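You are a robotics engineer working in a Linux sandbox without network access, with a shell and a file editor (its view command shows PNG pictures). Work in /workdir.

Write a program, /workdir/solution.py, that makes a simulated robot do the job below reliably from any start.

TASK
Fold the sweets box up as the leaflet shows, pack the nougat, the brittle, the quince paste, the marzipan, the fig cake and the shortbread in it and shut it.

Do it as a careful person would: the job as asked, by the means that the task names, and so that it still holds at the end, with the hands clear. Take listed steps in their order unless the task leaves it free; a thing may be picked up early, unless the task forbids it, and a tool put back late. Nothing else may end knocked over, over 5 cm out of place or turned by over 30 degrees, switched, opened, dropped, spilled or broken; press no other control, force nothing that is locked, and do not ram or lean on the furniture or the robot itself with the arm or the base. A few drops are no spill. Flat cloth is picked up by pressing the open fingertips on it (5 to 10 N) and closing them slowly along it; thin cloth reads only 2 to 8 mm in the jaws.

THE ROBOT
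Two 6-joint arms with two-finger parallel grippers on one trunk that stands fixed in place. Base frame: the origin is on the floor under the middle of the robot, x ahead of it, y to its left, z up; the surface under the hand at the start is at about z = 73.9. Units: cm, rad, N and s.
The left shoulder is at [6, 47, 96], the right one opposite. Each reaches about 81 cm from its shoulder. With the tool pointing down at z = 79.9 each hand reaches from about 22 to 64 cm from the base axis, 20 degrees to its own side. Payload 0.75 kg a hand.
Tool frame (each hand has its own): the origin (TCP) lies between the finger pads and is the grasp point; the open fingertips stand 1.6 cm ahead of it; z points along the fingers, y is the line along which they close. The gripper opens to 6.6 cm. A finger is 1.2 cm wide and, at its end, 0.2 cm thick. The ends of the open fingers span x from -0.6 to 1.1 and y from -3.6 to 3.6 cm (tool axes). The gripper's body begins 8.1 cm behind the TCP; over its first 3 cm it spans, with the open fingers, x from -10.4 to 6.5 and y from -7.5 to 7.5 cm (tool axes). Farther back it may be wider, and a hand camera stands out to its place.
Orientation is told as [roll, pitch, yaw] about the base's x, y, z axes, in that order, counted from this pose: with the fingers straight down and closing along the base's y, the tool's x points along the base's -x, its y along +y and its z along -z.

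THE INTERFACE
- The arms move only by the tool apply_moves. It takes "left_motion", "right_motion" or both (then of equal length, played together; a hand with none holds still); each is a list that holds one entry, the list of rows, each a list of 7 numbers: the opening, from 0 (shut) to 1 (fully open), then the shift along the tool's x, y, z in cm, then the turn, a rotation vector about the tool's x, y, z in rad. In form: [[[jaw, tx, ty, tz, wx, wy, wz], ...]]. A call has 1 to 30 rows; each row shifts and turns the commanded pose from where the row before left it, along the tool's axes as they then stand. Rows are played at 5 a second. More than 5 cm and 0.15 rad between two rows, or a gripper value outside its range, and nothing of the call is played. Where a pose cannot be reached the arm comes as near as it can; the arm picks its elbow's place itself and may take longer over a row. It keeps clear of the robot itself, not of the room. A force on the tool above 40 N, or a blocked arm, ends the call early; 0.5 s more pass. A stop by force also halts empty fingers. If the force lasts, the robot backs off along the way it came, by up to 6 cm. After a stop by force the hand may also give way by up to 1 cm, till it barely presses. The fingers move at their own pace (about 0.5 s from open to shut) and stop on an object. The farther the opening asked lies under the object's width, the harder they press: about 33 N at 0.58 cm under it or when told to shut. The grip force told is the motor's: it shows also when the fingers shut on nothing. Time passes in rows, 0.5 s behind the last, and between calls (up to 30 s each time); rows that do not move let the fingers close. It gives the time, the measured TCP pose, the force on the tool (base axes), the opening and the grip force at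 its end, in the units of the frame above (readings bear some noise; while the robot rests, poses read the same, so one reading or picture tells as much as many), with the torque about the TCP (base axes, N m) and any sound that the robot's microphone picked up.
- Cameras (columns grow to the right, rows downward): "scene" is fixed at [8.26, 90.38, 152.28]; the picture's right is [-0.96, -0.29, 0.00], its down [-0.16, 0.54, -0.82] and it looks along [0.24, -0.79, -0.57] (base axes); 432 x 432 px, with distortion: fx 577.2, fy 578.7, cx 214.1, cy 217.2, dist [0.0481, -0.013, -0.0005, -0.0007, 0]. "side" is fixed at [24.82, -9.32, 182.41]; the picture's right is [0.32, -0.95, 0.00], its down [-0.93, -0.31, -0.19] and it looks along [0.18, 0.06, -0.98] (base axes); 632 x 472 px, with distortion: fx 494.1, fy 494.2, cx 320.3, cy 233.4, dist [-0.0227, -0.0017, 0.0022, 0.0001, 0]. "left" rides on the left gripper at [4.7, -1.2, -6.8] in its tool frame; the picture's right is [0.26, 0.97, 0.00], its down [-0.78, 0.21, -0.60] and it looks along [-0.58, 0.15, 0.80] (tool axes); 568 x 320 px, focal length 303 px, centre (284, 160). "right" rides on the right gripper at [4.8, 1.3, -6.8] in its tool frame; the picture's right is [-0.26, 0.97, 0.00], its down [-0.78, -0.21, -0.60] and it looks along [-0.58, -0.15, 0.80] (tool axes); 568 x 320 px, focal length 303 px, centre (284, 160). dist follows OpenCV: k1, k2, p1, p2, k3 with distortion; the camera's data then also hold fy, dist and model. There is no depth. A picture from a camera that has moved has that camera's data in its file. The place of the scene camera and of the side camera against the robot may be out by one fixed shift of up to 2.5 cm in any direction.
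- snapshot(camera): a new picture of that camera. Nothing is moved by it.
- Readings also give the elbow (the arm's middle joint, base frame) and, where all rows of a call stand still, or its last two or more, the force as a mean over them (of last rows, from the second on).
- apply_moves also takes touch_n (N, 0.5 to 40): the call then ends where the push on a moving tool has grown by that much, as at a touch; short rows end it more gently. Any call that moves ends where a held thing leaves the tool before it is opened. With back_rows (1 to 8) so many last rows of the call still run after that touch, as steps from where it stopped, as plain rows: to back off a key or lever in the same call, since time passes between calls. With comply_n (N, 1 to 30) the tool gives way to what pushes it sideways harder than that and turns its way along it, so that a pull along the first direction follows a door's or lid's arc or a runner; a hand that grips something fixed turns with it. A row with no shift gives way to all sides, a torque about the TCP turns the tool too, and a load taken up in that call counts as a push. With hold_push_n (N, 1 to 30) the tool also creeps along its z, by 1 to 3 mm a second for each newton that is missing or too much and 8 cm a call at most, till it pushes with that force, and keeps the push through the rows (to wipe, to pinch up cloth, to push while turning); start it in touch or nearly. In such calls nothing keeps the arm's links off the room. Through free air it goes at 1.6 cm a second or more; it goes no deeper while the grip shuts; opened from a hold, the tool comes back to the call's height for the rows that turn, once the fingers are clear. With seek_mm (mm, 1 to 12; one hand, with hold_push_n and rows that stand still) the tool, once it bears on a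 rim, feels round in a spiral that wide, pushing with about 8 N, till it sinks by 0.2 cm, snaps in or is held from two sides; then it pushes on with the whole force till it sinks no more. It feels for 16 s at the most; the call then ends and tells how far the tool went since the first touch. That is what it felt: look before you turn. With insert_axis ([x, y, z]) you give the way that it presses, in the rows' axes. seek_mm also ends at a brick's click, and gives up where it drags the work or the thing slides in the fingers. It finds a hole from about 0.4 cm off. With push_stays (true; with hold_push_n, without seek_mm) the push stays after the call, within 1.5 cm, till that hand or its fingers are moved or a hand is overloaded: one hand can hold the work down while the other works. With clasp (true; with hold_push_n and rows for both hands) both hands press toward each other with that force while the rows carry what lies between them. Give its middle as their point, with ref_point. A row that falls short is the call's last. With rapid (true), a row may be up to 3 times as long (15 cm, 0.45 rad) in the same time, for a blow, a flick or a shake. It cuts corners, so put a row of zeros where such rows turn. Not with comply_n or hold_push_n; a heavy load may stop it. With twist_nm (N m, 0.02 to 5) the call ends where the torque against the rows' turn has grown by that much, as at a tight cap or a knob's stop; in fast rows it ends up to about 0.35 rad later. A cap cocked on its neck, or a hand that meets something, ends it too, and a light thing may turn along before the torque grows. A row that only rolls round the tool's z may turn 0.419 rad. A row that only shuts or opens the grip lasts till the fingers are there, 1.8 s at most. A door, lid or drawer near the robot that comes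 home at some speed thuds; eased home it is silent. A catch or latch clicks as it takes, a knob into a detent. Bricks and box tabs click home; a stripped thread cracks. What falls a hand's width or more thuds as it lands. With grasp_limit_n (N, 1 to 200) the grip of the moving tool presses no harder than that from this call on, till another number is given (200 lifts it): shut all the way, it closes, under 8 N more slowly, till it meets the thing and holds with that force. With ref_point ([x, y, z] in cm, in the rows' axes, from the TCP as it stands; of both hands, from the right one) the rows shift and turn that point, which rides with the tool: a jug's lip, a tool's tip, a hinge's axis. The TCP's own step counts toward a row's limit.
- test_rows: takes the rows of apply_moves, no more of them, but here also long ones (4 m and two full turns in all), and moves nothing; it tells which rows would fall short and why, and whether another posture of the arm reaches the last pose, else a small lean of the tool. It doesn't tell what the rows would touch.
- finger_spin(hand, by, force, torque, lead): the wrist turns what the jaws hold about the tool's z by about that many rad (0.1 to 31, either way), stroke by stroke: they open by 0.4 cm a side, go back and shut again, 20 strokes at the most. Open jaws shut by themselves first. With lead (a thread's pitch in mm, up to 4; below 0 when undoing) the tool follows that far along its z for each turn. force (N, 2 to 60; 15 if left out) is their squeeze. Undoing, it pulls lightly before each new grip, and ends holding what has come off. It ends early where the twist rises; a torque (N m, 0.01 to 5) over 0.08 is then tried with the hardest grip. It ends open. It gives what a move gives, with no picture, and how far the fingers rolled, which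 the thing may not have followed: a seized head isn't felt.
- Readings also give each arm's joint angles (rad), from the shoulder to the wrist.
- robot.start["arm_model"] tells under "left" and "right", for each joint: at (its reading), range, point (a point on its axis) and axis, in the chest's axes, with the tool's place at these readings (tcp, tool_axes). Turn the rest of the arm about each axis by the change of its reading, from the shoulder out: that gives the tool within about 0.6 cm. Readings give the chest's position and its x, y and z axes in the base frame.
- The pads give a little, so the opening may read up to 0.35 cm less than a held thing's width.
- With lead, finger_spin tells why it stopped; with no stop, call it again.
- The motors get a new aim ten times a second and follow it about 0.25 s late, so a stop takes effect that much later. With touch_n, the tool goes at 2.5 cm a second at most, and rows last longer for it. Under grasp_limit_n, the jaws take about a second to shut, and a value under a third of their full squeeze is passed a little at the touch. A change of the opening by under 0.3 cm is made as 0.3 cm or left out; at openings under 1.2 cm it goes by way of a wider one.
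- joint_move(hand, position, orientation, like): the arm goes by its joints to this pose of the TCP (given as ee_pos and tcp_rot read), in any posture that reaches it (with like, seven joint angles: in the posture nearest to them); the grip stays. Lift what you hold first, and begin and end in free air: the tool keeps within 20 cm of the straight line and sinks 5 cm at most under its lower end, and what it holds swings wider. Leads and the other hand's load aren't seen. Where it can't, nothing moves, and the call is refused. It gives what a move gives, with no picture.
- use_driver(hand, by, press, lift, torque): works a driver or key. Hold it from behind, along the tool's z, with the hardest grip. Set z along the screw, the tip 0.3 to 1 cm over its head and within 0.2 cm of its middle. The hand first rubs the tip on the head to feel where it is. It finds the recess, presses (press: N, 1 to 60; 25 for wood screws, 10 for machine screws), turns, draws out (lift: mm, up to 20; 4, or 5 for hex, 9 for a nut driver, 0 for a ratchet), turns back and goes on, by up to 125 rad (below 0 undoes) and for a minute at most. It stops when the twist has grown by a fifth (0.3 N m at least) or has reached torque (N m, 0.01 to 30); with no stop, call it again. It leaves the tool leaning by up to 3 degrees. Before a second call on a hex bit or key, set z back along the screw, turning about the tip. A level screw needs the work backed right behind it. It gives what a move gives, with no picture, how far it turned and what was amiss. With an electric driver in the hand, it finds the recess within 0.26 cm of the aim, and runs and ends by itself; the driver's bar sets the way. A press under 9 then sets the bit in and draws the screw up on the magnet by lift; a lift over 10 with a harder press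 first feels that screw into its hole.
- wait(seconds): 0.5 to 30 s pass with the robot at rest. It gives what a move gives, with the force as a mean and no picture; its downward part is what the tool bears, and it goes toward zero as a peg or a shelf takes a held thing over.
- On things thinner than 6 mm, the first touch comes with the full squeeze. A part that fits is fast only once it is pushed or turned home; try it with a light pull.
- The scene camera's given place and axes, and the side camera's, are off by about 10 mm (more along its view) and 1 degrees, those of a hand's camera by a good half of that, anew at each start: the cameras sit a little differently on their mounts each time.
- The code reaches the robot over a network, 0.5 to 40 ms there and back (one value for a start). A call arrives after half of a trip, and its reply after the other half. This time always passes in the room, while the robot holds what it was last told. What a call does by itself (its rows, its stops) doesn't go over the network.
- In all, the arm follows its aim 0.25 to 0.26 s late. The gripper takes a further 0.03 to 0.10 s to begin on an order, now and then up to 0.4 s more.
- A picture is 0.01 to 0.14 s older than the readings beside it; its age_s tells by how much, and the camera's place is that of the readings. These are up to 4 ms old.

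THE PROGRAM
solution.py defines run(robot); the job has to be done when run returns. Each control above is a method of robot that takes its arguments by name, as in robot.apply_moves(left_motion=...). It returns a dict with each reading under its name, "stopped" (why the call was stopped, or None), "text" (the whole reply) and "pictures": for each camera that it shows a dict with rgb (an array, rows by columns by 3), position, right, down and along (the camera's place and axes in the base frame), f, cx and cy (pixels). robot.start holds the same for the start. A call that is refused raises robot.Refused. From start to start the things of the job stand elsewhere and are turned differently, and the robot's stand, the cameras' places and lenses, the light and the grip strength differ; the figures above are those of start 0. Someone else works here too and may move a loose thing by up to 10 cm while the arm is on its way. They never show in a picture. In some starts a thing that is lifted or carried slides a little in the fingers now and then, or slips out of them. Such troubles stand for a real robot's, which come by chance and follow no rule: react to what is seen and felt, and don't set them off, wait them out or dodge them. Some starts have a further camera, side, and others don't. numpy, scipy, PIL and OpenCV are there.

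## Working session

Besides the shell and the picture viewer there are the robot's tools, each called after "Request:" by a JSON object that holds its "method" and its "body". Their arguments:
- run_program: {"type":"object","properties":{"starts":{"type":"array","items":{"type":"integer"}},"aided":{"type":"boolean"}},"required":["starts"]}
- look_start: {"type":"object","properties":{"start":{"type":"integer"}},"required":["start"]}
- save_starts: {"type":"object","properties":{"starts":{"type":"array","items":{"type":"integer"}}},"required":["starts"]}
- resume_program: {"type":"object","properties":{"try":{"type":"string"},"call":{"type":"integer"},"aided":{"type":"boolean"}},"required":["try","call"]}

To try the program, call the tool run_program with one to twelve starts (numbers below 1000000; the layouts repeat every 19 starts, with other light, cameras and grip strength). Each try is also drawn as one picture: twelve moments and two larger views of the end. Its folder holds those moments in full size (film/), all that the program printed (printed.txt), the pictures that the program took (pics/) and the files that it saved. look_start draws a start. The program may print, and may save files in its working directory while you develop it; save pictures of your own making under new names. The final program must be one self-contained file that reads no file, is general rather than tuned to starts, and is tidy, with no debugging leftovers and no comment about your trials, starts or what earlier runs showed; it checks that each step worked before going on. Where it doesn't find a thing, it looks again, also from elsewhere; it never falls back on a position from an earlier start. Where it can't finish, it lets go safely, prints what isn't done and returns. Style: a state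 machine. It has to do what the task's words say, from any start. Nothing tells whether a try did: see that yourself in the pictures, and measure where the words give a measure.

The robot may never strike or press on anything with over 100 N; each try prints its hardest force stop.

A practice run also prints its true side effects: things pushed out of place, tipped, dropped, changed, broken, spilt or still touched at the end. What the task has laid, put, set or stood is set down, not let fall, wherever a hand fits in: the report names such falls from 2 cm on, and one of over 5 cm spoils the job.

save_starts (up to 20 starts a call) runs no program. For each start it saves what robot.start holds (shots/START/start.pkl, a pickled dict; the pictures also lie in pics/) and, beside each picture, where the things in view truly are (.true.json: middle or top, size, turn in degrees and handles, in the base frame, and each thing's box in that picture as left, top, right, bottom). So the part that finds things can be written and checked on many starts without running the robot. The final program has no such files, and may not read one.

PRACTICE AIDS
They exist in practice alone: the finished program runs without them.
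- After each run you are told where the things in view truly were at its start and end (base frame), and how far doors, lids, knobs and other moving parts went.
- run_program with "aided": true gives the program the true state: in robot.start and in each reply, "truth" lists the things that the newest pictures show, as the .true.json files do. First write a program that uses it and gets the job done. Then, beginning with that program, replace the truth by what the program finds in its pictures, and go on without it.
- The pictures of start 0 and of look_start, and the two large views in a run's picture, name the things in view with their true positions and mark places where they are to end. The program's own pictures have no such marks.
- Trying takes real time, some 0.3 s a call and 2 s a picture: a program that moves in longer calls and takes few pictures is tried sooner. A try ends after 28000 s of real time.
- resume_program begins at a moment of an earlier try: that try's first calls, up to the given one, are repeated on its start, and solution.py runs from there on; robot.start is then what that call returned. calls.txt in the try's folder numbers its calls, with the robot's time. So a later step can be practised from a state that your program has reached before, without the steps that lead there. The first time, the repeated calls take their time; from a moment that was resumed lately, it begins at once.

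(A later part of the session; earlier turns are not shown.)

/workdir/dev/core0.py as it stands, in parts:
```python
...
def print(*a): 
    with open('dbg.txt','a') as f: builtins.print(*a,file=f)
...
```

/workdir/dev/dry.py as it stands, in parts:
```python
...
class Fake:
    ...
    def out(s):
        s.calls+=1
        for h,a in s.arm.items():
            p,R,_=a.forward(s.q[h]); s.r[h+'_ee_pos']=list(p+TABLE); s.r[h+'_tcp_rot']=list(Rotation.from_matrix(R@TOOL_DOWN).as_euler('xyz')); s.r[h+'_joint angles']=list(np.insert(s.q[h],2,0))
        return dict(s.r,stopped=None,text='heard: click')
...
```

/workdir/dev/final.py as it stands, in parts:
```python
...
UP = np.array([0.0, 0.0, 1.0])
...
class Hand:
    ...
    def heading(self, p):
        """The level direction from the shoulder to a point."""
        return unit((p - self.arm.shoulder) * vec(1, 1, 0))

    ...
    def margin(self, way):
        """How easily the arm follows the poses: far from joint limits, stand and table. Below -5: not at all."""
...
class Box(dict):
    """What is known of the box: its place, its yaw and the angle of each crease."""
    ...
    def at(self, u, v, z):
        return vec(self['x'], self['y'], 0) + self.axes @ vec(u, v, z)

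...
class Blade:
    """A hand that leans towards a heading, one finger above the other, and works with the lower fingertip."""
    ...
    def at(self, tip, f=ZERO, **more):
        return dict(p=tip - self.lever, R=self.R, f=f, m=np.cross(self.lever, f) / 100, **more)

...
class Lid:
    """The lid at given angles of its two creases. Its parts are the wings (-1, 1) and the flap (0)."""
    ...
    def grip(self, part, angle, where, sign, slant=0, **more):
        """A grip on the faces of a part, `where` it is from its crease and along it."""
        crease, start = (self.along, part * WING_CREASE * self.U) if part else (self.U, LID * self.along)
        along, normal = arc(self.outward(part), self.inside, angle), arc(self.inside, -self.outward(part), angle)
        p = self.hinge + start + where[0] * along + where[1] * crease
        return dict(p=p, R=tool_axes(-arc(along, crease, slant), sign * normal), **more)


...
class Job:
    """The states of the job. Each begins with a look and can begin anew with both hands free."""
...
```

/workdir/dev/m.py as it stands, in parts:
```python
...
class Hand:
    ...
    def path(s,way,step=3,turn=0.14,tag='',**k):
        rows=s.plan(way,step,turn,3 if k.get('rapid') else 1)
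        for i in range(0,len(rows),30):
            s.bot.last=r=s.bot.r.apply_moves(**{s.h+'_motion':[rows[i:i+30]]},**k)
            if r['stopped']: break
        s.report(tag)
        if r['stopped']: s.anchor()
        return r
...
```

```bash
cd /workdir; cat dev/lid.py; tail -60 runs/098_start3/dbg.txt | cut -c1-230
```

```text
from job import *
def front(b,h,u=0,z=2.2,sg=None):
    """pose of a face grip on the front wall for box pose (c,B), tray tipped by a about the back hinge"""
    def at(c,B,a=0,**k):
        Q=B@rv([rad(a),0,0]); return dict(p=c+B@[0,-10.15,.15]+Q@[u,20.0,z],R=frame(-Q[:,2],Q[:,1]*sg),**k)
    if sg is None:
        m=[]
        for sg in (1,-1): m.append(abs(h.posture(**at(b.c,b.B))[0][5]))
        sg=(1,-1)[int(np.argmin(m))]
    return at
def grab(b,h,at):
    w=at(b.c,b.B); h.hover(w,4,12); h.path([dict(p=w['p']+4.5*UP)]); h.trim(); h.path([dict(w,n=3),dict(jaw=0,n=3)],grasp_limit_n=200)
def slide(b,h,at,goal,yaw,up=.2):
    c0,y0=b.c.copy(),yawof(b.B); G=A([*goal,TZ]); p0=at(c0,b.B)['p']; p1=at(G,Rz(rad(yaw)))['p']; n=int(norm(p1-p0)/1.5+abs(yaw-y0)/4)+2; way=[]
    for t in np.arange(n+1)/n:
        B=Rz(rad(y0+t*(yaw-y0))); way.append(at(p0+t*(p1-p0)-at(O,B)['p']+up*UP,B))
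    h.path(way+[at(G,Rz(rad(yaw)),n=2)]); b.c,b.B=G,Rz(rad(yaw))
def tip(b,goal,yaw,top=88,hold=3):
    h=b.R; at=front(b,h,z=1.4); grab(b,h,at); c,B=b.c.copy(),b.B.copy(); U=B[:,0]
    h.path([at(c,B,a,f=-5*min(1,a/50)*UP,m=U*.3*min(1,a/20)) for a in np.linspace(5,top,14)]+[dict(n=5*hold)]); b.snap('scene'); print('tipped',h.opening(),h.force().round(),b.state())
    h.path([at(c,B,a,f=O) for a in np.linspace(top-6,0,13)]); b.c,b.B=c,B; slide(b,h,at,goal,yaw); release(b,h,4,12); b.snap('right'); b.snap('scene'); print('tip',b.state())
class Lid:
    def __init__(s,b,be,la=0):
        s.U,V=b.B[:,0],b.B[:,1]; d=lambda a:-V*cs(a)[0]+UP*cs(a)[1]; s.H=b.W(0,-10.15,.15)+4.9*d(be); s.e=d(be+la); s.n=d(be+la+90)
    def at(s,sd,a,r,t,tau=0,sg=1,**k):
        """sd=+-1 wing, 0 flap; r from its crease, t along it"""
        o,x,H=(sd*s.U,s.e,s.H+sd*9.7*s.U) if sd else (s.e,s.U,s.H+19.3*s.e)
        w=o*cs(a)[0]+s.n*cs(a)[1]; N=s.n*cs(a)[0]-o*cs(a)[1]
        return dict(p=H+t*x+r*w,R=frame(-w*cs(tau)[0]-x*cs(tau)[1],sg*N),**k)
    def axis(s,sd): return np.cross(sd*s.U if sd else s.e,s.n)
PART={-1:'right lid wing',1:'left lid wing',0:'lid flap'}
def lidnow(b): return b.truth.get('back wall',{}).get('now',0),b.truth.get('lid',{}).get('now',0)
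def best(h,way):
    m=[h.margin(way(sg)) for sg in (1,-1)]; dbg('margins',m); return (1,-1)[int(np.argmax(m))]
def reach(h,w,jaw,d=7):
    back=lambda x,**k:dict(p=w['p']-x*w['R'][:,2],R=w['R'],**k)
    h.path([dict(jaw=jaw)]); h.jump(**back(d+1.5)); h.path([back(d-1.5)]); h.trim(); h.path([back(0,n=3),dict(jaw=0,n=4)],grasp_limit_n=200)
def leave(h,jaw=3,d=6):
    for i in range(3):
        if not h.path([dict(jaw=jaw,n=3),dict(p=h.p-d*h.R[:,2],f=O)])['stopped']: break
def lift_part(b,sd,tau,top,t,r=1.2,be=None):
    h=b.R; L=Lid(b,*(be or lidnow(b))); out=[]; see=lambda g:out.append((g,h.opening(),b.ang(PART[sd])))
    way=lambda sg:[L.at(sd,a,r,t,tau,sg,m=L.axis(sd)*.4*min(1,a/60)) for a in np.linspace(0,top,12)]
    sg=best(h,way); reach(h,way(sg)[0],5); see('grip'); h.path(way(sg)[1:]+[dict(n=5)]); see('top')
    h.path([L.at(sd,a,r,t,tau,sg,f=O) for a in np.linspace(top-8,top*.55,6)]); leave(h); see('rest'); h.rise(24); print('lift',sd,*out,b.state())
def press_part(b,sd,a0,t,top=138,hold=6,r=3.0,be=None,end=25):
    h=b.R; be,la=be or lidnow(b); F=Lid(b,0); out=[]; see=lambda g:out.append((g,h.opening(),round(h.force()[2]),b.ang(PART[sd])))
    down=lambda sg:[Lid(b,be*(1-x),la*(1-x)).at(sd,a0+x*(90-a0),r,t,0,sg,f=-2*x*UP) for x in np.linspace(0,1,6)]
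    over=lambda sg:[F.at(sd,a,r,t,0,sg,f=-(2+8*(a-90)/50)*UP,m=F.axis(sd)*.15) for a in np.linspace(97,top,6)]
    sg=best(h,lambda sg:down(sg)+over(sg)); reach(h,down(sg)[0],3.5,5); see('grip'); h.path(down(sg)[1:]+over(sg)); see('over'); R=h.R
    h.path([dict(F.at(sd,a,r,t),R=R,f=-P*UP) for a,P in ((146,12),(154,15),(162,18),(168,20),(168,20))]); see('press')
    b.last=b.r.wait(seconds=hold); see('held')
    h.path([dict(F.at(sd,148,r,t),R=R,f=-6*UP,n=2)]+[F.at(sd,a,r,t,0,sg,f=O) for a in np.linspace(top-7,93,6)]+[Lid(b,x).at(sd,93,r,t,0,sg) for x in np.linspace(0,end,4)]); leave(h,2.5,5); see('rest'); h.rise(20); print('press',sd,*out,b.state())
def centre(G,yaw,u=0): return A(G)-(Rz(rad(yaw))@[u,9.85,0])[:2]
def sweep_at(b,psi,be=None,s=15,la0=10,**k):
    be=min(psi-la0,90) if be is None else be; L=Lid(b,be,psi-be); lam=np.interp(psi,[30,90,180],[78,72,20]); R=lean(b.B[:,1],lam,UP+b.B[:,1]*.01)
    return dict(p=L.H+s*L.e-.15*L.n,R=R if R[0,0]<0 else R@Rz(np.pi),**k)
def lstate(b,r=None):
    b.snap('scene'); b.snap('left'); t=b.truth
    print(*[f"{h.h[0]} {loc(b,h.pose()[0])} {h.force().round()}" for h in (b.L,b.R)],b.c[:2],*[''.join(w[0] for w in n.split())+f"={t[n]['now']:.0f}"+'?'*(b.when[n]<b.last['time_s']-.3) for n in ('back wall','lid','right lid wing','left lid wing','lid flap','wall top') if n in t],[s[:80] for s in sounds(r) if s] if r else '')
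def raise_lid(b,top=110):
    h=b.R; be,la=lidnow(b); p0=be+la; w=sweep_at(b,p0-9,la0=la); V=b.B[:,1]; h.rise(22,jaw=0)
    h.jump(w['p']-9*V+14*UP,w['R']); h.path([dict(p=w['p']-9*V+1*UP),w])
    lstate(b,h.path([sweep_at(b,a,la0=la) for a in np.linspace(p0,top,14)]))
def press_part(b,sd,a0,t,top=140,hold=6,r=2.6,end=0):
    h=b.R; F=Lid(b,0); out=[]; see=lambda g:out.append((g,h.opening(),round(h.force()[2]),round(h.pose()[0][2]-TZ,2),b.ang(PART[sd])))
    over=lambda sg:[F.at(sd,a,r,t,0,sg,f=-max(0,2+4*(a-100)/40)*UP,m=F.axis(sd)*.25*(a-a0)/(top-a0)) for a in np.linspace(a0,top,11)]
    sg=best(h,over); h.rise(11); reach(h,over(sg)[0],3.5,5); see('grip')
    if h.opening()<.1: raise Unreach('missed')
    h.path(over(sg)); see('over'); R=h.R
    h.path([dict(F.at(sd,a,r,t),R=R,f=-P*UP) for a,P in ((146,8),(154,10),(160,12),(163,12),(163,12))],grasp_limit_n=9); see("press"); P=12
    for i in range(2):
        if h.pose()[0][2]-TZ<.85 or h.force()[2]>24: break
        P+=6; h.path([dict(f=-P*UP,n=2)]); see('more')
    b.last=b.r.wait(seconds=hold); see('held')
    h.path([dict(F.at(sd,150,r,t),R=R,f=-6*UP,n=2)]+[F.at(sd,a,r,t,0,sg,f=O) for a in np.linspace(top-7,93,6)],grasp_limit_n=200); leave(h,2.5,5); b.snap('right'); h.rise(12); see('rest'); print('press',sd,*out)
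def lid_up(b,a0,top=88):
    h=b.R; way=lambda sg:[Lid(b,x).at(0,a0-(a0-62)*x/top,2.4,0,0,sg) for x in np.linspace(0,top,13)]
    sg=best(h,way); h.rise(11); reach(h,way(sg)[0],3.5,5); o=h.opening(); h.path(way(sg)+[dict(n=10)]); lstate(b)
    h.path([Lid(b,x).at(0,a0,2.4,0,0,sg) for x in (60,45,32)]); leave(h,3,5); h.rise(26); lstate(b)
def click(b,u=-1):
    h=b.L; V=b.B[:,1]; K=Blade(h,-V,56,0); t=b.W(u,8.7,5.25)
    h.path([dict(p=h.p+[0,4,4],jaw=0)]); h.path([K.at(t+2*UP)]); h.trim(); h.path([K.at(t,n=3),K.at(t,-4*UP,n=2)])
    for P in (19,26,30):
        r=h.path([K.at(t,-P*UP,n=3)]); lstate(b,r)
        if h.force()[2]>30: break
    h.path([K.at(t,n=3),K.at(t+2*UP+V),K.at(t+2*UP+4*V)])
def shut(b):
    L,R=b.L,b.R; V=b.B[:,1]; K=Blade(L,-V,45,0); L.path([K.at(b.W(0,12,3.8))]); L.trim(); L.path([K.at(b.W(0,10.3,3.8),n=3)]); p=110
    for psi in (125,140,155,165,172,180):
        lstate(b,R.path([sweep_at(b,a) for a in np.linspace(p,psi,4)[1:]])); p=psi
    for P in (6,14): lstate(b,R.path([dict(f=-P*UP,n=3)]))
    lstate(b,R.path([dict(f=O,n=2),dict(p=R.p+8*UP,n=6)])); L.path([dict(p=L.p+5*V+5*UP)]); b.last=b.r.wait(seconds=5); lstate(b,b.last)
def lidnow(b):
    t=b.truth['lid']; p=b.B.T@(A(t['pivot'])-b.c); return deg(np.arctan2(p[2]-.15,-10.15-p[1])),t['now']
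def lstate(b,r=None,cams=('scene','side')):
    for c in cams: b.snap(c)
    t=b.truth
    print(*[f"{h.h[0]} {loc(b,h.pose()[0])} {h.force().round()}" for h in (b.L,b.R)],b.c[:2],round(yawof(b.B)),'be=%.0f'%lidnow(b)[0],*[''.join(w[0] for w in n.split())+f"={t[n]['now']:.0f}"+'?'*(b.when[n]<b.last['time_s']-.3) for n in ('lid','right lid wing','left lid wing','lid flap','wall top','right back ear','left back ear') if n in t],[s[:80] for s in sounds(r) if s] if r else '')
def vblock(b,u=0):
    c,B=b.c.copy(),b.B.copy(); V=B[:,1]
    def at(v,z,lam,o=0,f=0,**k):
        K=Blade(b.R,V,lam,o); R=K.R if K.R[:,1]@K.n*sg>0 else K.R@Rz(np.pi)
        return dict(K.at(c+B@[u,v,z],f*V),R=R,jaw=o,ramp=1,**k)
    K=Blade(b.R,V,66,0); sg=np.sign(K.R[:,1]@K.n); return at
def lidnow(b):
    n=max((n for n in ('lid','lid flap') if n in b.truth),key=lambda n:b.when[n]); t=b.truth[n]; p=b.B.T@(A(t['pivot'])-b.c); v,z=-10.15-p[1],p[2]-.15
    if n=='lid': return deg(np.arctan2(z,v)),t['now']
    la=np.arccos(np.clip((v*v+z*z-4.9**2-19.3**2)/(2*4.9*19.3),-1,1)); return deg(np.arctan2(z,v)-np.arctan2(19.3*np.sin(la),4.9+19.3*np.cos(la))),deg(la)
def lstate(b,r=None,cams=('scene','side')):
    for c in cams: b.snap(c)
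    t=b.truth
    print(*[f"{h.h[0]} {loc(b,h.pose()[0])} {h.force().round()}" for h in (b.L,b.R)],b.c[:2],round(yawof(b.B)),'be=%.0f la=%.0f'%lidnow(b),*[''.join(w[0] for w in n.split())+f"={t[n]['now']:.0f}"+'?'*(b.when[n]<b.last['time_s']-.3) for n in ('right lid wing','left lid wing','lid flap','wall top','right back ear','left back ear') if n in t],[s[:80] for s in sounds(r) if s] if r else '')
def azim(h,p): return unit((A(p)-h.arm.pt[1])*[1,1,0])
def click(b,u=-1):
    h=b.L; V=b.B[:,1]; t=b.W(u,8.7,5.25); K=Blade(h,azim(h,t),56,0)
    h.path([dict(p=h.p+[0,4,4],jaw=0)]); h.jump(**K.at(t+4*UP+2*V)); h.path([K.at(t+2*UP)]); h.trim(); h.path([K.at(t,n=3),K.at(t,-4*UP,n=2)])
    for P in (19,26,30):
        r=h.path([K.at(t,-P*UP,n=3)]); lstate(b,r)
        if h.force()[2]>31: break
    h.path([K.at(t,n=3),K.at(t+2*UP+V)])
def tip(b,goal,yaw,top=80,hold=3):
    h=b.R; c,B=b.c.copy(),b.B.copy()
    def at(c,B,a=0,**k):
        Q=B@rv([rad(a),0,0]); T=B@rv([rad(a*.8),0,0]); return dict(p=c+B@[0,-10.15,.15]+Q@[-10.05,15,2.4],R=frame(-T[:,2],T[:,0]*sg),**k)
    m=[]
    for sg in (1,-1): m.append(h.margin([at(c,B,a) for a in (0,top/2,top)]))
    sg=(1,-1)[int(np.argmax(m))]; dbg(m); grab(b,h,at)
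    h.path([at(c,B,a,f=-4*min(1,a/50)*UP) for a in np.linspace(5,top,12)]+[dict(n=5*hold)]); b.snap('scene'); print('tipped',h.opening(),h.force().round(),b.state())
    h.path([at(c,B,a,f=O) for a in np.linspace(top-6,0,11)]); b.c,b.B=c,B; slide(b,h,at,goal,yaw); release(b,h,4,12); b.snap('right'); b.snap('scene'); print('tip',b.state())
def shut(b):
    L,R=b.L,b.R; c0=b.c.copy(); V=b.B[:,1]
    t=b.W(0,9.0,5.1); K=Blade(L,azim(L,t),38,0); L.path([K.at(t+2.5*UP,jaw=0)]); L.trim(); L.path([K.at(t,n=3),K.at(t,-4*UP,n=2),K.at(t,-11*UP,n=2)]); lstate(b)
    at=vblock(b); be,la=lidnow(b); e=Lid(b,be,la); t=loc(b,e.H+16.5*e.e-1.5*e.n); R.rise(22,jaw=0)
    R.jump(**at(t[1]-10,t[2]+9,66)); R.path([at(t[1]-10,t[2],66),at(t[1],t[2],66)]); R.trim()
    def step(way):
        lstate(b,R.path(way))
        if norm(b.c-c0)>3: raise Unreach('box moved')
        if R.force()[2]>18: raise Unreach('jam')
    step([at(-24,13,66),at(-18,13,66),at(-15.5,9,66,n=3),at(-14.5,4.3,66,n=4),at(-10.4,4.2,66,f=2,n=6)]); step([at(-10.4,4.2,66,6.6,f=2,n=5),at(-10.4,4.2,30,6.6,f=2,n=8)])
    for lam in (21,16,13): step([at(-10.5,4.2,lam,6.6,f=1,n=4)])
    L.path([dict(f=O,n=2),dict(p=L.p+2*UP+2*V,n=2)]); lstate(b); step([at(-10.4,4.2,8,6.6,f=2,n=4)])
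    t=b.W(0,7.5,5.3); K=Blade(L,azim(L,t),38,0); L.path([K.at(t+3*UP)]); L.trim(); lstate(b,L.path([K.at(t,n=3),K.at(t,-4*UP,n=2)]))
    for P in (10,18): lstate(b,L.path([K.at(t,-P*UP,n=3)]))
    R.path([dict(p=R.p-2*V+3*UP,f=O,n=3),dict(p=R.p-2*V+12*UP)]); lstate(b); L.path([K.at(t,n=2),K.at(t+2*UP,n=4),K.at(t+8*UP+6*V)]); b.last=b.r.wait(seconds=5); lstate(b,b.last)
def press_part(b,sd,a0,t,top=139,hold=6,r=2.8,be=None):
    h=b.R; F=Lid(b,0); out=[]; see=lambda g:out.append((g,h.opening(),round(h.force()[2]),round(h.pose()[0][2]-TZ,2),b.ang(PART[sd]))); a1=79
    down=lambda sg:[Lid(b,be[0]*(1-x),be[1]*(1-x)).at(sd,a0+min(1,1.3*x)*(a1-a0),r,t,0,sg) for x in np.linspace(0,1,9)] if be else []
    over=lambda sg:[F.at(sd,a,r,t,0,sg,f=-max(0,2+4*(a-100)/40)*UP,m=F.axis(sd)*.25*(a-a1)/(top-a1)) for a in np.linspace(a1,top,11)]
    sg=best(h,lambda sg:down(sg)+over(sg)); way=down(sg)+over(sg); h.rise(11); reach(h,way[0],5 if be else 3.5,5); see('grip')
    if h.opening()<.1: raise Unreach('missed')
    h.path(way); see('over'); R=h.R
    h.path([dict(F.at(sd,a,r,t),R=R,f=-P*UP) for a,P in ((146,8),(154,10),(160,12),(163,12),(163,12))],grasp_limit_n=9); see("press"); P=12
    for i in range(2):
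        if h.pose()[0][2]-TZ<.85 or h.force()[2]>24: break
        P+=6; h.path([dict(f=-P*UP,n=2)]); see('more')
    b.last=b.r.wait(seconds=hold); see('held')
    h.path([dict(F.at(sd,150,r,t),R=R,f=-6*UP,n=2)]+[F.at(sd,a,r,t,0,sg,f=O) for a in np.linspace(top-7,93,6)],grasp_limit_n=200); leave(h,2.5,5); b.snap('right'); h.rise(12); see('rest'); print('press',sd,*out,b.state())
def lid_up(b,a0,top=88):
    h=b.R; way=lambda sg:[Lid(b,x*.8,x*.2).at(0,a0-(a0-62)*x/top,2.4,0,0,sg) for x in np.linspace(0,top,13)]
    sg=best(h,way); h.rise(11); reach(h,way(sg)[0],3.5,5); o=h.opening(); h.path(way(sg)+[dict(n=10)]); lstate(b)
    h.path([Lid(b,x*.6,x*.4).at(0,a0,2.4,0,0,sg) for x in (60,45,32)]); leave(h,3,5); h.rise(26); lstate(b)
def tip(b,goal,yaw,top=84,hold=3):
    h=b.R; at=front(b,h,z=1.4); grab(b,h,at); c,B=b.c.copy(),b.B.copy(); U=B[:,0]
    def w(a):
        x=at(c,B,a*.9,m=U*.17*min(1,a/20),f=O); return dict(x,p=x['p']+.6*UP,R=at(c,B,a)['R'])
    h.path([w(a) for a in np.linspace(5,top,13)]+[dict(n=5*hold)]); b.snap('scene'); print('tipped',h.opening(),h.force().round(),b.state())
    h.path([dict(w(a),m=O) for a in np.linspace(top-7,0,12)]); b.c,b.B=c,B; slide(b,h,at,goal,yaw); release(b,h,4,12); b.snap('right'); b.snap('scene'); print('tip',b.state())
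_lidnow=lidnow
def lidnow(b): return _lidnow(b) if 'lid' in b.truth or 'lid flap' in b.truth else (21,9)
def shut(b):
    L,R=b.L,b.R; c0=b.c.copy(); V=b.B[:,1]
    t=b.W(0,10.5,3.6); K=Blade(L,azim(L,t),38,0); L.path([dict(f=O),K.at(t+4*UP+2*V,jaw=0),K.at(t+1.5*V)]); L.trim(); L.path([K.at(t,n=3)]); lstate(b)
    at=vblock(b); be,la=lidnow(b); e=Lid(b,be,la); t=loc(b,e.H+16.5*e.e-1.5*e.n); R.rise(22,jaw=0)
    R.jump(**at(t[1]-10,t[2]+9,66)); R.path([at(t[1]-10,t[2],66),at(t[1],t[2],66)]); R.trim()
    def step(way):
        lstate(b,R.path(way))
        if norm(b.c-c0)>3: raise Unreach('box moved')
        if R.force()[2]>18: raise Unreach('jam')
    step([at(-24,13,66),at(-18,13,66),at(-15.5,9,66,n=3),at(-14.5,4.3,66,n=4),at(-10.4,4.2,66,f=2,n=6)]); step([at(-10.4,4.2,66,6.6,f=2,n=5),at(-10.4,4.2,26,6.6,f=2,n=8)])
    step([at(-10.7,4.2,24,6.6,f=0,n=3)])
    t=b.W(0,9.0,5.1); L.path([K.at(t+3*V-UP),K.at(t+2*V+1.5*UP),K.at(t+1.5*UP),K.at(t,n=3),K.at(t,-4*UP,n=2)]); lstate(b)
    for lam in (19,15): step([at(-10.6,4.2,lam,6.6,f=0,n=4)])
    L.path([dict(f=O,n=2),dict(p=L.p+2*UP+2*V,n=2)]); lstate(b); step([at(-10.4,4.2,8,6.6,f=0,n=4)])
    t=b.W(0,7.5,5.3); K=Blade(L,azim(L,t),38,0); L.path([K.at(t+3*UP)]); L.trim(); lstate(b,L.path([K.at(t,n=3),K.at(t,-4*UP,n=2)]))
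    for P in (10,18): lstate(b,L.path([K.at(t,-P*UP,n=3)]))
    R.path([dict(p=R.p-2*V+3*UP,f=O,n=3),dict(p=R.p-2*V+12*UP)]); lstate(b); L.path([K.at(t,n=2),K.at(t+2*UP,n=4),K.at(t+8*UP+6*V)]); b.last=b.r.wait(seconds=5); lstate(b,b.last)
def shut(b):
    L,R=b.L,b.R; c0=b.c.copy(); V=b.B[:,1]
    t=b.W(0,10.5,1.0); K=Blade(L,azim(L,t),50,0); L.path([dict(f=O),K.at(t+6*UP+3*V,jaw=0),K.at(t+1.5*V+UP)]); L.trim(); L.path([K.at(t,n=3)]); lstate(b)
    at=vblock(b); be,la=lidnow(b); e=Lid(b,be,la); t=loc(b,e.H+16.5*e.e-1.5*e.n); R.rise(22,jaw=0)
    R.jump(**at(t[1]-10,t[2]+9,64)); R.path([at(t[1]-10,t[2],64),at(t[1],t[2],64)]); R.trim()
    def step(r):
        lstate(b,r)
        if norm(b.c-c0)>3: raise Unreach('box moved')
        if R.force()[2]>18: raise Unreach('jam')
    step(R.path([at(-24,13,64),at(-19.5,13,64),at(-18,7,62,n=3),at(-15.5,2,60,n=4),at(-14,1.6,60,n=2)]))
    step(R.path([at(-10.4-4.1*cs(a)[0],.1+4.1*cs(a)[1],60,f=2) for a in np.linspace(30,90,7)]+[{}])); step(R.path([at(-10.4,4.2,60,6.6,f=2,n=5),at(-10.4,4.2,26,6.6,f=2,n=8)]))
    step(R.path([at(-10.6,4.2,21,6.6,f=0,n=3)])); la=lidnow(b)[1]
    def tuck(la,d=0,r=2.0): return K.at(b.W(0,-10.15+19.3*cs(la)[1]+d,max(5.7,5.05+19.3*cs(la)[0]-r)))
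    w=tuck(la,3.5); L.path([K.at(b.W(0,13,2)),w]); L.trim(); step(L.path([dict(tuck(la,-.1),n=5)]))
    for l,lam in ((la+(82-la)/2,21-(82-la)/2),(82,21-(82-la))): step(b.both([dict(tuck(l,0),n=4)],[at(-10.6,4.2,lam,6.6,n=4)]))
    step(L.path([K.at(b.W(0,12,8),n=3)])); step(R.path([at(-10.4,4.2,8,6.6,f=0,n=4)]))
    t=b.W(0,7.5,5.3); K=Blade(L,azim(L,t),38,0); L.path([K.at(t+3*UP)]); L.trim(); lstate(b,L.path([K.at(t,n=3),K.at(t,-4*UP,n=2)]))
    for P in (10,18): lstate(b,L.path([K.at(t,-P*UP,n=3)]))
    R.path([dict(p=R.p-2*V+3*UP,f=O,n=3),dict(p=R.p-2*V+12*UP)]); lstate(b); L.path([K.at(t,n=2),K.at(t+2*UP,n=4),K.at(t+8*UP+6*V)]); b.last=b.r.wait(seconds=5); lstate(b,b.last)
def shut(b):
    L,R=b.L,b.R; c0=b.c.copy(); V=b.B[:,1]
    t=b.W(0,8.8,5.25); K=Blade(L,azim(L,t),56,0); L.path([dict(f=O),K.at(t+2.5*UP,jaw=0)]); L.trim(); L.path([K.at(t,n=3),K.at(t,-4*UP,n=2),K.at(t,-13*UP,n=2)]); lstate(b)
    at=vblock(b); be,la=lidnow(b); e=Lid(b,be,la); t=loc(b,e.H+16.5*e.e-1.5*e.n); R.rise(22,jaw=0)
    R.jump(**at(t[1]-10,t[2]+9,66)); R.path([at(t[1]-10,t[2],66),at(t[1],t[2],66)]); R.trim()
    def step(r):
        lstate(b,r)
        if norm(b.c-c0)>3: raise Unreach('box moved')
        if R.force()[2]>18 or R.force()@V<-15: raise Unreach('jam')
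    step(R.path([at(-24,13,66),at(-18,13,66),at(-15.5,9,66,n=3),at(-14.5,4.3,66,n=4)])); step(R.path([at(-10.4,4.2,66,f=2,n=6)]))
    step(R.path([at(-10.4,4.2,66,6.6,f=2,n=5),at(-10.4,4.2,28,6.6,f=2,n=8)])); L.path([dict(f=O,n=2),K.at(b.W(0,10,7)),K.at(b.W(0,14,8))])
    step(R.path([at(-10.6,4.2,21,6.6,f=0,n=3)])); la=lidnow(b)[1]
    def tuck(la,d=0,r=2.0): return K.at(b.W(0,-10.15+19.3*cs(la)[1]+d,max(5.7,5.05+19.3*cs(la)[0]-r)))
    L.path([tuck(la,3.5)]); L.trim(); step(L.path([dict(tuck(la,0),n=5)]))
    for l,lam in ((la+(82-la)/2,21-(82-la)/2),(82,21-(82-la))): step(b.both([dict(tuck(l,-.1),n=4)],[at(-10.6,4.2,lam,6.6,n=4)]))
    step(L.path([K.at(b.W(0,12,8),n=3)])); step(R.path([at(-10.4,4.2,8,6.6,f=0,n=4)]))
    t=b.W(0,7.5,5.3); K=Blade(L,azim(L,t),38,0); L.path([K.at(t+3*UP)]); L.trim(); lstate(b,L.path([K.at(t,n=3),K.at(t,-4*UP,n=2)]))
    for P in (10,18): lstate(b,L.path([K.at(t,-P*UP,n=3)]))
    R.path([dict(p=R.p-2*V+3*UP,f=O,n=3),dict(p=R.p-2*V+12*UP)]); lstate(b); L.path([K.at(t,n=2),K.at(t+2*UP,n=4),K.at(t+8*UP+6*V)]); b.last=b.r.wait(seconds=5); lstate(b,b.last)
def turn_ear(b,sd,fb,a0,e0=0,r=3.6,d=4.4,top=166,hold=4):
    h=b.R; E=Ear(b,sd,fb); out=[]
    turn=lambda:[E.at(a0,e,r,d,0) for e in np.linspace(e0,top,9)]
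    E.choose(h,turn); h.rise(16,jaw=3.5); h.jump(**E.at(a0,e0,12,d,0)); h.path([E.at(a0,e0,7,d,0)]); h.trim(); h.path([E.at(a0,e0,r,d,0,n=3),dict(jaw=0,n=3)],grasp_limit_n=200); out.append((h.opening(),b.ang(E.name)))
    h.path(turn()+[dict(n=5*hold)]); out.append((h.opening(),b.ang(E.name),b.ang(E.side)))
    h.path([E.at(a0,e,r,d,0) for e in np.linspace(top-10,92,4)]); release(b,h,2.5); b.snap('right'); print('turn',*out,b.state())
SW={'nougat':(9,3.8,-5.3,1.8),'brittle':(8.5,3,0,2),'quince paste':(6,4.2,5.2,2.8),'marzipan':(6.2,3.6,0,4.3),'fig cake':(5.2,4.4,5.2,4),'shortbread':(5,4,-5.2,4.2)}
def pack(b,n):
    h=b.L; l,w,u,v=SW[n]; t=b.truth[n]; c=A([*t['centre'][:2],TZ+.65]); V=b.B[:,1]; slot=b.W(u,v,.7); side=lambda d:np.cross(UP,d)
    for la in range(12,46,3):
        RP=lean(-V,la,side(-V))
        if h.margin([dict(p=slot+z*UP,R=RP) for z in (0,7)])>.03: break
    opts=[]
    for k in ((0,90,180,270) if l<5.5 else (0,180)):
        for mis in (0,-12,12):
            d=Rz(rad(t['yaw']+k+mis))[:,0]
            if d@azim(h,c)<0: continue
            for lb in range(0,46,5): opts.append((abs(lb-la)+1.5*abs(mis)+4*(k%180>0),lean(d,lb,side(d)),(w,l)[k%180>0],lb,mis))
    for _,R,g,lb,mis in sorted(opts,key=lambda o:o[0]):
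        if h.margin([dict(p=c+z*UP,R=R) for z in (0,8)])>.03: break
    h.rise(9,jaw=min(6.6,g+2.2)); h.jump(c+8*UP,R); h.path([dict(p=c+3.2*UP)]); h.trim(); h.path([dict(p=c,n=3)]); h.path([dict(jaw=0,n=6)],grasp_limit_n=5); f0=h.force()[2]
    h.path([dict(p=c+3.5*UP,n=3),dict(n=3)]); b.snap('left'); o=[la,lb,mis,h.opening(),b.last['left_finger_force'],b.truth[n]['tilt']]
    h.path([dict(p=b.W(u,15,8),R=RP),dict(p=slot+7*UP),dict(p=slot+3*UP)]); h.trim(); b.snap('left'); o+=[h.opening(),b.truth[n]['tilt']]
    h.path([dict(p=slot,n=4),{}]); o+=[h.force().round()]; h.path([dict(jaw=h.opening()+.8,n=3),dict(p=slot+8*UP)],grasp_limit_n=200); b.snap('left')
    print(n,*o,loc(b,A(b.truth[n]['centre'])),round(b.truth[n]['yaw']-yawof(b.B)-90)%180,b.c[:2])
def rake(b):
    h=b.R; V=b.B[:,1]; R=lean(V,8,b.B[:,0]); R=max((R,R@Rz(np.pi)),key=lambda R:-abs(h.posture(b.W(0,0,1),R)[0][5])); b.L.path([dict(p=b.W(0,20,12))]); h.rise(22,jaw=1.4); h.jump(b.W(0,6,20),R)
    for n in list(SW)[:3]:
        l,w,u,v=SW[n]; h.path([dict(p=b.W(u,v+l/2+1.4,6.5)),dict(p=b.W(u,v+l/2+1.4,3.5))]); h.trim(); h.path([dict(p=b.W(u,v+l/2+1.4,.9),n=2),dict(p=b.W(u,.6,.9),n=6),{},dict(p=b.W(u,1.6,1.2)),dict(p=b.W(u,2,6.5))])
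    h.path([dict(p=b.W(0,0,20)),dict(p=b.W(0,-20,24))]); b.snap('side'); print('rake',*[(loc(b,A(b.truth[n]['centre'])),round(b.truth[n]['yaw']-yawof(b.B)-90)%180) for n in list(SW)[:3]],b.c[:2])
def shut(b):
    L,R=b.L,b.R; c0=b.c.copy(); V=b.B[:,1]
    t=b.W(0,8.8,5.25); K=Blade(L,azim(L,t),56,0); L.path([dict(f=O,jaw=0)]); L.jump(**K.at(t+5*UP+2*V)); L.path([K.at(t+2*UP)]); L.trim(); L.path([K.at(t,n=3),K.at(t,-4*UP,n=2),K.at(t,-13*UP,n=2)]); lstate(b)
    at=vblock(b); be,la=lidnow(b); e=Lid(b,be,la); t=loc(b,e.H+16.5*e.e-1.5*e.n); R.rise(22,jaw=0)
    R.jump(**at(t[1]-10,t[2]+9,66)); R.path([at(t[1]-10,t[2],66),at(t[1],t[2],66)]); R.trim()
    def step(r):
        lstate(b,r)
        if norm(b.c-c0)>3: raise Unreach('box moved')
        if R.force()[2]>18 or R.force()@V<-15: raise Unreach('jam')
    step(R.path([at(-24,13,66),at(-18,13,66),at(-15.5,9,66,n=3),at(-14.5,4.3,66,n=4),at(-10.4,4.2,66,f=2,n=6)]))
    step(R.path([at(-10.4,4.2,66,6.6,f=2,n=5),at(-10.6,4.2,25,6.6,f=0,n=8)])); L.path([dict(f=O,n=2),K.at(b.W(0,10.5,5.8)),K.at(b.W(0,14,7))])
    step(R.path([at(-10.6,4.2,21,6.6,f=0,n=3)])); la=lidnow(b)[1]
    def tuck(la,d=0,r=2.0): return K.at(b.W(0,-10.15+19.3*cs(la)[1]+d,max(5.7,5.05+19.3*cs(la)[0]-r)))
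    L.path([tuck(la,3.5)]); L.trim(); step(L.path([dict(tuck(la,0),n=5)]))
    for l,lam in ((la+(82-la)/2,21-(82-la)/2),(82,21-(82-la))): step(b.both([dict(tuck(l,-.1),n=4)],[at(-10.6,4.2,lam,6.6,n=4)]))
    step(L.path([K.at(b.W(0,12,8),n=3)])); step(R.path([at(-10.4,4.2,8,6.6,f=0,n=4)]))
    t=b.W(0,7.5,5.3); K=Blade(L,azim(L,t),38,0); L.path([K.at(t+3*UP)]); L.trim(); lstate(b,L.path([K.at(t,n=3),K.at(t,-4*UP,n=2)]))
    for P in (10,18): lstate(b,L.path([K.at(t,-P*UP,n=3)]))
    R.path([dict(p=R.p-2*V+3*UP,f=O,n=3),dict(p=R.p-2*V+12*UP)]); lstate(b); L.path([K.at(t,n=2),K.at(t+2*UP,n=4),K.at(t+8*UP+6*V)]); b.last=b.r.wait(seconds=5); lstate(b,b.last)
SW={'nougat':(9,3.8,-4.9,-3.8),'brittle':(8.5,3,-.15,-3.8),'quince paste':(6,4.2,4.8,-2.9),'marzipan':(6.2,3.6,0,4.4),'fig cake':(5.2,4.4,5.2,4.2),'shortbread':(5,4,-5.2,4.4)}
310 486s pinch.hover r[10.  -1.3  7.1]e[-0.  -0.3 -0. ] F[2 2 2] j4.0 
311 487s hover.trim r[10.  -0.9  7.1]e[-0.   0.1 -0.1] F[-3 -2  2] j4.0 
312 488s hover.trim r[10.  -1.1  7. ]e[-0.1 -0.1 -0.1] F[-6 -5  1] j4.0 
313 490s take_side.pinch r[10.1 -1.   2. ]e[-0.   0.  -0.1] F[-1 -2  5] j0.19 
314 492s shift.take_side r[8.8 0.9 2.3]e[-0.  -0.1 -0.3] F[-3 -4 -1] j0.19 
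315 493s take_side.trim r[8.7 1.  2.4]e[-0.1  0.  -0.2] F[ 0  0 -3] j0.19 
316 495s shift.release r[10.4 -0.9  9.2]e[-0.1  0.1 -0.3] F[ 0  0 -3] j3.97 
317 496s picture.rise r[10.3 -1.  22.6]e[-0.2  0.  -0.3] F[ 0 -1 -3] j6.57 
318 499s jump.swing r[ -8.2 -19.5  26.6] F[4 2 1] j6.57 
   fit 319 q0.81 n187 d0.2 x=33.0 y=-14.4 y=12.7 | TRUE [33.4, -14.4] 14.0 t0 fw=89 wt=92 iw=87 l=-3 nfe=90 ffe=90
=== ('lift_wing', -1) call 319 sim 499 real 381 at 16:41:54 pics 8
320 501s jump.swing l[-0.2  8.7  8.9] F[-3  4  2] j0.0 
321 502s hover.hover l[-0.1  8.7  7.9]e[-0.1 -0.   0. ] F[-2  4  2] j0.0 
322 502s hover.trim l[0.1 8.7 7.9]e[ 0.1 -0.   0. ] F[-2  3  2] j0.0 
323 503s hover.trim l[0.1 8.8 7.7]e[ 0.1  0.1 -0.2] F[ 0 -1 -3] j0.0 
324 505s hold_down.press l[0.1 8.8 5. ]e[ 0.   0.1 -0.4] F[ 0 -2 14] j0.0 
325 506s jump.swing r[ -4.5 -30.1  26.2] F[-4  0 -2] j6.57 
   fit 326 q0.91 n220 d3.0 x=32.8 y=-14.4 y=13.8 bw=24.1 l=-3.6 nw=-0.6 | TRUE [33.4, -14.4] 14.0 t0 fw=89 wt=92 iw=87 ns=89 nfe=90 fs=89 ffe=90
327 508s hover.rise r[ -4.8 -30.1  26.2]e[-0.  -0.   0.1] F[-4  0 -1] j4.99 
328 509s jump.swing r[-11.4 -33.5  17.6] F[ 1 -1  1] j4.99 
329 510s pinch.hover r[-11.5 -33.6   9.6]e[ 0.1 -0.2  0.5] F[-2  2  2] j4.99 
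330 511s hover.trim r[-11.3 -33.5   9. ]e[ 0.2 -0.1 -0.1] F[ 0 -1  1] j4.99 
331 512s hover.trim r[-11.5 -33.4   9.1]e[ 0. -0. -0.] F[ 2 -1 -4] j4.99 
332 514s lift_wing.pinch r[-11.  -28.1   7.1]e[ 0.1  0.1 -0.1] F[ 2 -3  2] j0.19 
333 520s _run_code.lift_wing r[ -9.4 -27.8   8. ]e[-0.5 -0.1 -0.3] F[-6 -3  0] j0.34 
334 523s _run_code.lift_wing r[-10.  -28.    8.3]e[ 0.3 -0.2 -0.2] F[ 3 -4 -4] j0.25 
335 525s lift_wing.release r[-10.4 -33.1  10.7]e[-0.   0.1 -0.2] F[-1  1 -2] j3.04 
=== ('lift_wing', 1) call 335 sim 525 real 447 at 16:43:00 pics 9
336 526s picture.rise r[-10.4 -33.2  21.5]e[-0.   0.  -0.2] F[ 0  0 -4] j6.6 
337 528s jump.swing r[ -4.1 -28.1  22.5] F[ 1  1 -3] j6.6 
   fit 338 q0.54 n114 d7.4 x=33.1 y=-14.7 y=13.2 bw=26.2 l=-11.5 fw=8.1 | TRUE [33.8, -14.7] 14.0 t6 fw=89 wt=92 iw=87 l=-30 ns=90 nfe=90 nw=63 fs=90 ffe=90
   fit 338 q0.54 n113 d8.6 x=33.1 y=-14.7 y=13.1 bw=25.3 l=-11.6 fw=8.7 | TRUE [33.8, -14.7] 14.0 t6 fw=89 wt=92 iw=87 l=-30 ns=90 nfe=90 nw=63 fs=90 ffe=90
339 530s jump.swing r[ -8.2 -30.9  22.7] F[4 1 0] j6.6 
   fit 340 q0.73 n193 d3.8 x=33.3 y=-14.5 y=12.8 bw=24.5 l=-13.4 fw=8.1 | TRUE [33.8, -14.7] 14.0 t5 fw=89 wt=92 iw=87 f=-2 ns=90 nfe=90 nw=63 fs=90 ffe=90
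341 531s hover.rise r[ -8.1 -30.9  22.6]e[-0.1  0.2  0. ] F[3 0 1] j4.99 
342 534s jump.swing r[ 12.1 -33.7  13.1] F[-7  2  1] j4.99 
!!! ('lift_wing', 1): the right hand cannot reach [ 52.7 -45.    6.4]
343 536s let_go.rise r[  9.3 -33.3  23.2]e[ 0.1  0.3 -0.8] F[ 8 -2 -1] j4.99 
344 536s let_go.swing r[  9.3 -33.2  23.2] F[ 0  0 -2] j4.99 
345 539s let_go.unhold l[ 2.6 20.3 14.6]e[ 0.2 -0.2  0.3] F[ 3 -3 -2] j0.0 
346 540s let_go.rise l[ 2.6 20.5 20.2]e[0.1 0.  0.2] F[ 1  1 -2] j0.0 
347 540s let_go.swing l[ 2.5 20.5 20.2] F[0 0 1] j0.0 
=== ('lift_wing', 1) call 347 sim 540 real 483 at 16:43:36 pics 11
348 541s picture.rise r[  9.2 -33.3  23.3]e[-0.   0.2 -0.7] F[-1 -1 -1] j6.6 
349 545s jump.swing r[ -3.9 -28.1  22.6] F[6 0 2] j6.6 
   fit 350 q0.93 n211 d3.0 x=33.0 y=-14.4 y=13.9 bw=25.1 l=-28.9 fw=-0.8 | TRUE [33.6, -14.4] 14.0 t0 fw=89 wt=92 iw=87 l=-27 f=-1 nfe=90 nw=63 ffe=90
351 547s jump.swing l[0.  8.7 8.9] F[-2  5  2] j0.0 
352 548s hover.hover l[0.  8.7 7.9]e[ 0. -0.  0.] F[-2  4  2] j0.0 
353 549s hold_down.press l[0.1 8.7 5. ]e[ 0.   0.  -0.4] F[ 1 -1 16] j0.0 
354 550s jump.swing r[ -4.1 -28.   22.3] F[-4 -1 -2] j6.6 
   fit 355 q0.91 n193 d3.0 x=33.1 y=-14.6 y=13.9 bw=27.2 l=-31.4 fw=-3.0 | TRUE [33.6, -14.4] 14.0 t0 fw=89 wt=92 iw=87 ns=90 nfe=90 nbe=92 fs=90 ffe=90 fbe=91
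!!! ('lift_wing', 1): the right hand cannot reach
356 552s let_go.release r[ -4.  -27.9  22.4]e[-0.1  0.1 -0.3] F[-4  0 -2] j6.6 
357 552s let_go.rise r[ -4.  -27.9  23.8]e[-0.1  0.2 -0.2] F[ 0 -2 -3] j6.6 
358 553s let_go.swing r[ -4.  -27.9  23.9] F[-1 -1 -1] j6.6 
359 556s let_go.unhold l[ 3.1 20.6 14.6]e[0.2 0.1 0.2] F[ 3 -3 -3] j0.0 
360 557s let_go.rise l[ 3.  20.5 20.1]e[ 0.1 -0.   0.1] F[ 1 -1 -2] j0.0 
361 558s let_go.swing l[ 2.9 20.5 20.1] F[ 0 -1  0] j0.0 
=== ('lift_wing', 1) call 361 sim 558 real 515 at 16:44:08 pics 13
=== end call 361 sim 558 real 515 at 16:44:08
```

```bash
cd /workdir; cat dev/dry.py dev/ed.py dev/pics.py dev/build.sh; ls runs | tail -30
```

```text
"""Kinematic dry run of dev/final.py: python3 dev/dry.py [starts] ; looks return the expected state plus a small error"""
import sys,pickle,json,time; sys.path.insert(0,'/workdir/dev')
import final
from final import *
np.set_printoptions(precision=2,suppress=True,linewidth=200,legacy='1.25')
class Fake:
    class Refused(Exception): pass
    def __init__(s,n):
        s.start=pickle.load(open(f'/workdir/shots/{n}/start.pkl','rb')); s.r=dict(s.start); s.calls=0; s.pics=0; s.width=.19
        s.arm={h:Arm(s.start['arm_model'][h],s.start['chest position']) for h in('left','right')}; s.q={h:np.array(s.r[h+'_joint angles'])[JOINTS] for h in s.arm}
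    def out(s):
        s.calls+=1
        for h,a in s.arm.items():
            p,R,_=a.forward(s.q[h]); s.r[h+'_ee_pos']=list(p+TABLE); s.r[h+'_tcp_rot']=list(Rotation.from_matrix(R@TOOL_DOWN).as_euler('xyz')); s.r[h+'_joint angles']=list(np.insert(s.q[h],2,0))
        return dict(s.r,stopped=None,text='heard: click')
    def apply_moves(s,left_motion=None,right_motion=None,**k):
        for h,mo in(('left',left_motion),('right',right_motion)):
            if not mo: continue
            assert 1<=len(mo[0])<=30; json.dumps(mo); p,R,_=s.arm[h].forward(s.q[h])
            for r in mo[0]: p=p+R@r[1:4]; R=R@spin(r[4:]); s.q[h],e=s.arm[h].inverse(p,R,s.q[h]); s.r[h+'_opening']=round(max(s.width,r[0]*6.6),2)
        s.r['time_s']+=.5+.2*len((left_motion or right_motion)[0]); return s.out()
    def joint_move(s,hand,position,orientation,like): s.q[hand]=np.array(like)[JOINTS]; s.r['time_s']+=2; return s.out()
    def wait(s,seconds): s.r['time_s']+=seconds; return s.out()
    def snapshot(s,camera): s.pics+=1; return s.out()
def truth(n):
    T={}
    for c in('scene','side','left','right'):
        try: d=json.load(open(f'/workdir/shots/{n}/pics/000_{c}.true.json'))
        except FileNotFoundError: continue
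        for t in (d['things'] if isinstance(d,dict) else d): T[t['name']]=t
    return T
def dry(n,noise=1,verbose=False,psi=None):
    f=Fake(n); job=Job(f); T=truth(n); rnd=np.random.default_rng(n); b=T['sweets box']; P=[*b['centre'][:2],b['yaw']%360-180]
    class Fit:
        quality=1
        def __init__(s,view,box,spreads): s.box=box; s.first=spreads['x']==7
        def by_area(s,c=0): return s
        def by_edges(s): return s
        def doubt(s): return 0
        def values(s):
            if s.first: return dict(zip(BOX_KEYS,P))
            st=job.states[job.index]; v={}
            if st[0] in('place','shift','crease') and getattr(job,'noised',None)!=tuple(s.box.pose): v=dict(zip(BOX_KEYS,s.box.pose+noise*rnd.uniform(-1,1,3)*[.8,.8,3])); job.noised=tuple(v.values())
            if st[0]=='raise_ear' and s.box[st[1]+' back ear']==40: v[st[1]+' back ear']=52
            if st[0]=='tip' and psi: v['back wall'],v['lid']=psi
            return v
    final.BoxFit=Fit; final.calibrate=lambda v,b:[5,5]; Camera.learn_card=Camera.learn_mount=lambda *a:None; View.__init__=View.refresh=lambda *a:None; Hand.trim=lambda *a:None
    def find(view,sw,c,half):
        nm=[k for k,v in SWEETS.items() if v is sw][0]; t=T[nm]
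        if half==11: w=f.width; f.width=.19; return Sighting(job.box.at(*sw.slot,.3),0,float(w>1))
        return Sighting(vec(*t['centre'][:2],0),t['yaw'],1)
    final.find_sweet=find; g=Job.close_in
    def grasp(s,*a):
        R,w=g(s,*a); f.width=w; d=[round(np.degrees(np.arccos(-R[i]['R'][2,2]))) for i in(0,-1)]
        if abs(d[0]-d[1])>7: print('  ',n,a[0],'leans',d)
        return R,w
    job.close_in=lambda *a:grasp(job,*a); final.print=lambda *a:print('  ',n,*a)
    while True:
        st=job.states[job.index]; t=f.r['time_s']; k=f.pics; c=time.process_time(); ok=job.step()
        if verbose: print(st,round(f.r['time_s']-t),'s',f.pics-k,'pics',round(time.process_time()-c,1),'cpu')
        if not ok: break
        if job.failures[st]: job.index=job.states.index(st)+1; job.failures.clear()
        if job.index>=len(job.states): break
    print(n,np.round(P),'sim',round(f.r['time_s']),'calls',f.calls,'pics',f.pics); return job
if __name__=='__main__':
    for n in map(int,sys.argv[1:]): dry(n,verbose=len(sys.argv)==2)
"""tiny edit helper: from ed import *; sub('d_job', old, new)"""
def sub(f, old, new):
    p = f'/workdir/src/{f}.py' if '/' not in f else f'/workdir/{f}'; s = open(p).read()
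    assert s.count(old) == 1, (f, s.count(old), old[:70])
    open(p, 'w').write(s.replace(old, new))
"""python3 dev/pics.py run:call ... -> view/a.png"""
import sys,pickle,glob,cv2,numpy as np
ims=[]
for a in sys.argv[1:]:
    r,c=a.split(':'); d=glob.glob(f'/workdir/runs/{r}')[0]
    for k in c.split(','):
        im=pickle.load(open(f'{d}/snaps/{k}.pkl','rb'))['pic']['rgb'].copy(); cv2.putText(im,f'{r}:{k}',(4,14),0,.5,(255,0,0),1); ims.append(im)
while len(ims)%2: ims.append(ims[0]*0)
cv2.imwrite('/workdir/view/a.png',np.vstack([np.hstack(ims[i:i+2]) for i in range(0,len(ims),2)])[...,::-1])
#!/bin/bash
cd /workdir; cat src/[a-z]_*.py > dev/final.py; python3 -m py_compile dev/final.py
080_start17
081_start17
082_start17
083_start17
084_start17
085_start17
086_start17
087_start17
088_start17
089_start17
090_start17
091_start11
091_start17
091_start3
091_start8
092_start11
092_start17
092_start3
092_start8
093_start0
093_start11
093_start14
093_start17
093_start3
093_start8
094_start0
095_start3
096_start3
097_start3
098_start3
```

```bash
cd /workdir/dev; cat > /tmp/m1.py <<'E'
import sys; sys.path.insert(0,'/workdir/dev')
from dry import *
f=Fake(3); job=Job(f); h=job.right
box=Box(x=33,y=-14.5,yaw=14)
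for bw,la in [(24,-3),(24,4),(24,10),(26,16),(28,22),(30,28),(15,20),(10,18)]:
    lid=Lid(box,bw,la); out=[]
    for part in (-1,1):
        def way(o):
            w=[lid.grip(part,a,(1.4,14.5),*o) for a in np.linspace(0,126,12)]
            return [dict(p=w[0]['p']-5.5*w[0]['R'][:,2],R=w[0]['R'])]+w
        m={(s,sl):round(h.margin(way((s,sl))),2) for s in (1,-1) for sl in (54,62,70,78,86)}
        k=max(m,key=m.get); out.append((k,m[k]))
    def way(o):
        w=[Lid(box,bw+t*(30-bw),la+t*(72-la)).grip(0,0,(2.2,-3),*o) for t in np.linspace(0,1,9)]
        return [dict(p=w[0]['p']-5*w[0]['R'][:,2],R=w[0]['R'])]+w
    m={(s,sl):round(h.margin(way((s,sl))),2) for s in (1,-1) for sl in (0,-20,-40,-55)}
    def way2(s):
        flat=Lid(box,0,0); w=[Lid(box,bw*(1-t),la*(1-t)).grip(0,min(1,1.3*t)*79,(2.8,0),s) for t in np.linspace(0,1,7)]+[flat.grip(0,a,(2.8,0),s) for a in np.linspace(85,139,9)]
        return [dict(p=w[0]['p']-4*w[0]['R'][:,2],R=w[0]['R'])]+w
    print(bw,la,out,'flap',[round(h.margin(way2(s)),2) for s in (1,-1)],'up',{k:v for k,v in m.items() if v>-5})
l=job.left
for uv in [(0,1),(0,3),(-3,3),(0,-2)]:
    tip=box.at(*uv,.3); print(uv,[(lean,round(l.margin([Blade(l,l.heading(tip),lean).at(tip+z*UP) for z in (12,0)]),2)) for lean in (20,25,30,35,40)])
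E
python3 /tmp/m1.py
```

```text
24 -3 [((1, 86), 0.48), ((-1, 86), 0.17)] flap [0.06, -11.85] up {(1, 0): 0.23, (1, -20): 0.28, (1, -55): 0.23, (-1, -55): 0.12}
24 4 [((1, 86), 0.48), ((-1, 86), 0.3)] flap [0.13, -11.85] up {(1, 0): 0.3, (1, -20): 0.28, (1, -55): 0.23, (-1, -55): 0.22}
24 10 [((1, 86), 0.48), ((-1, 86), 0.41)] flap [0.19, -11.85] up {(1, 0): 0.35, (1, -20): 0.28, (1, -55): 0.26, (-1, -55): 0.25}
26 16 [((1, 86), 0.47), ((-1, 86), 0.47)] flap [0.2, -11.85] up {(1, 0): 0.37, (1, -20): 0.29, (1, -55): 0.23, (-1, -55): 0.23}
28 22 [((1, 86), 0.47), ((-1, 86), 0.36)] flap [0.2, -11.85] up {(1, 0): 0.38, (1, -20): 0.3, (1, -55): 0.23, (-1, -55): 0.24}
30 28 [((1, 86), 0.47), ((1, 86), 0.47)] flap [0.2, -11.85] up {(1, 0): 0.39, (1, -20): 0.32, (1, -55): 0.18, (-1, -55): 0.19}
15 20 [((1, 86), 0.48), ((-1, 86), 0.41)] flap [0.2, -11.85] up {(1, 0): 0.36, (1, -20): 0.28, (1, -55): 0.26, (-1, -55): 0.25}
10 18 [((1, 86), 0.48), ((-1, 86), 0.28)] flap [0.15, -11.85] up {(1, 0): 0.31, (1, -20): 0.28, (1, -55): 0.24, (-1, -55): 0.11}
(0, 1) [(20, 0.05), (25, 0.13), (30, 0.19), (35, 0.23), (40, 0.25)]
(0, 3) [(20, 0.16), (25, 0.22), (30, 0.26), (35, 0.29), (40, 0.31)]
(-3, 3) [(20, 0.18), (25, 0.24), (30, 0.28), (35, 0.31), (40, 0.32)]
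(0, -2) [(20, -13.7), (25, -10.43), (30, 0.05), (35, 0.11), (40, 0.15)]
```

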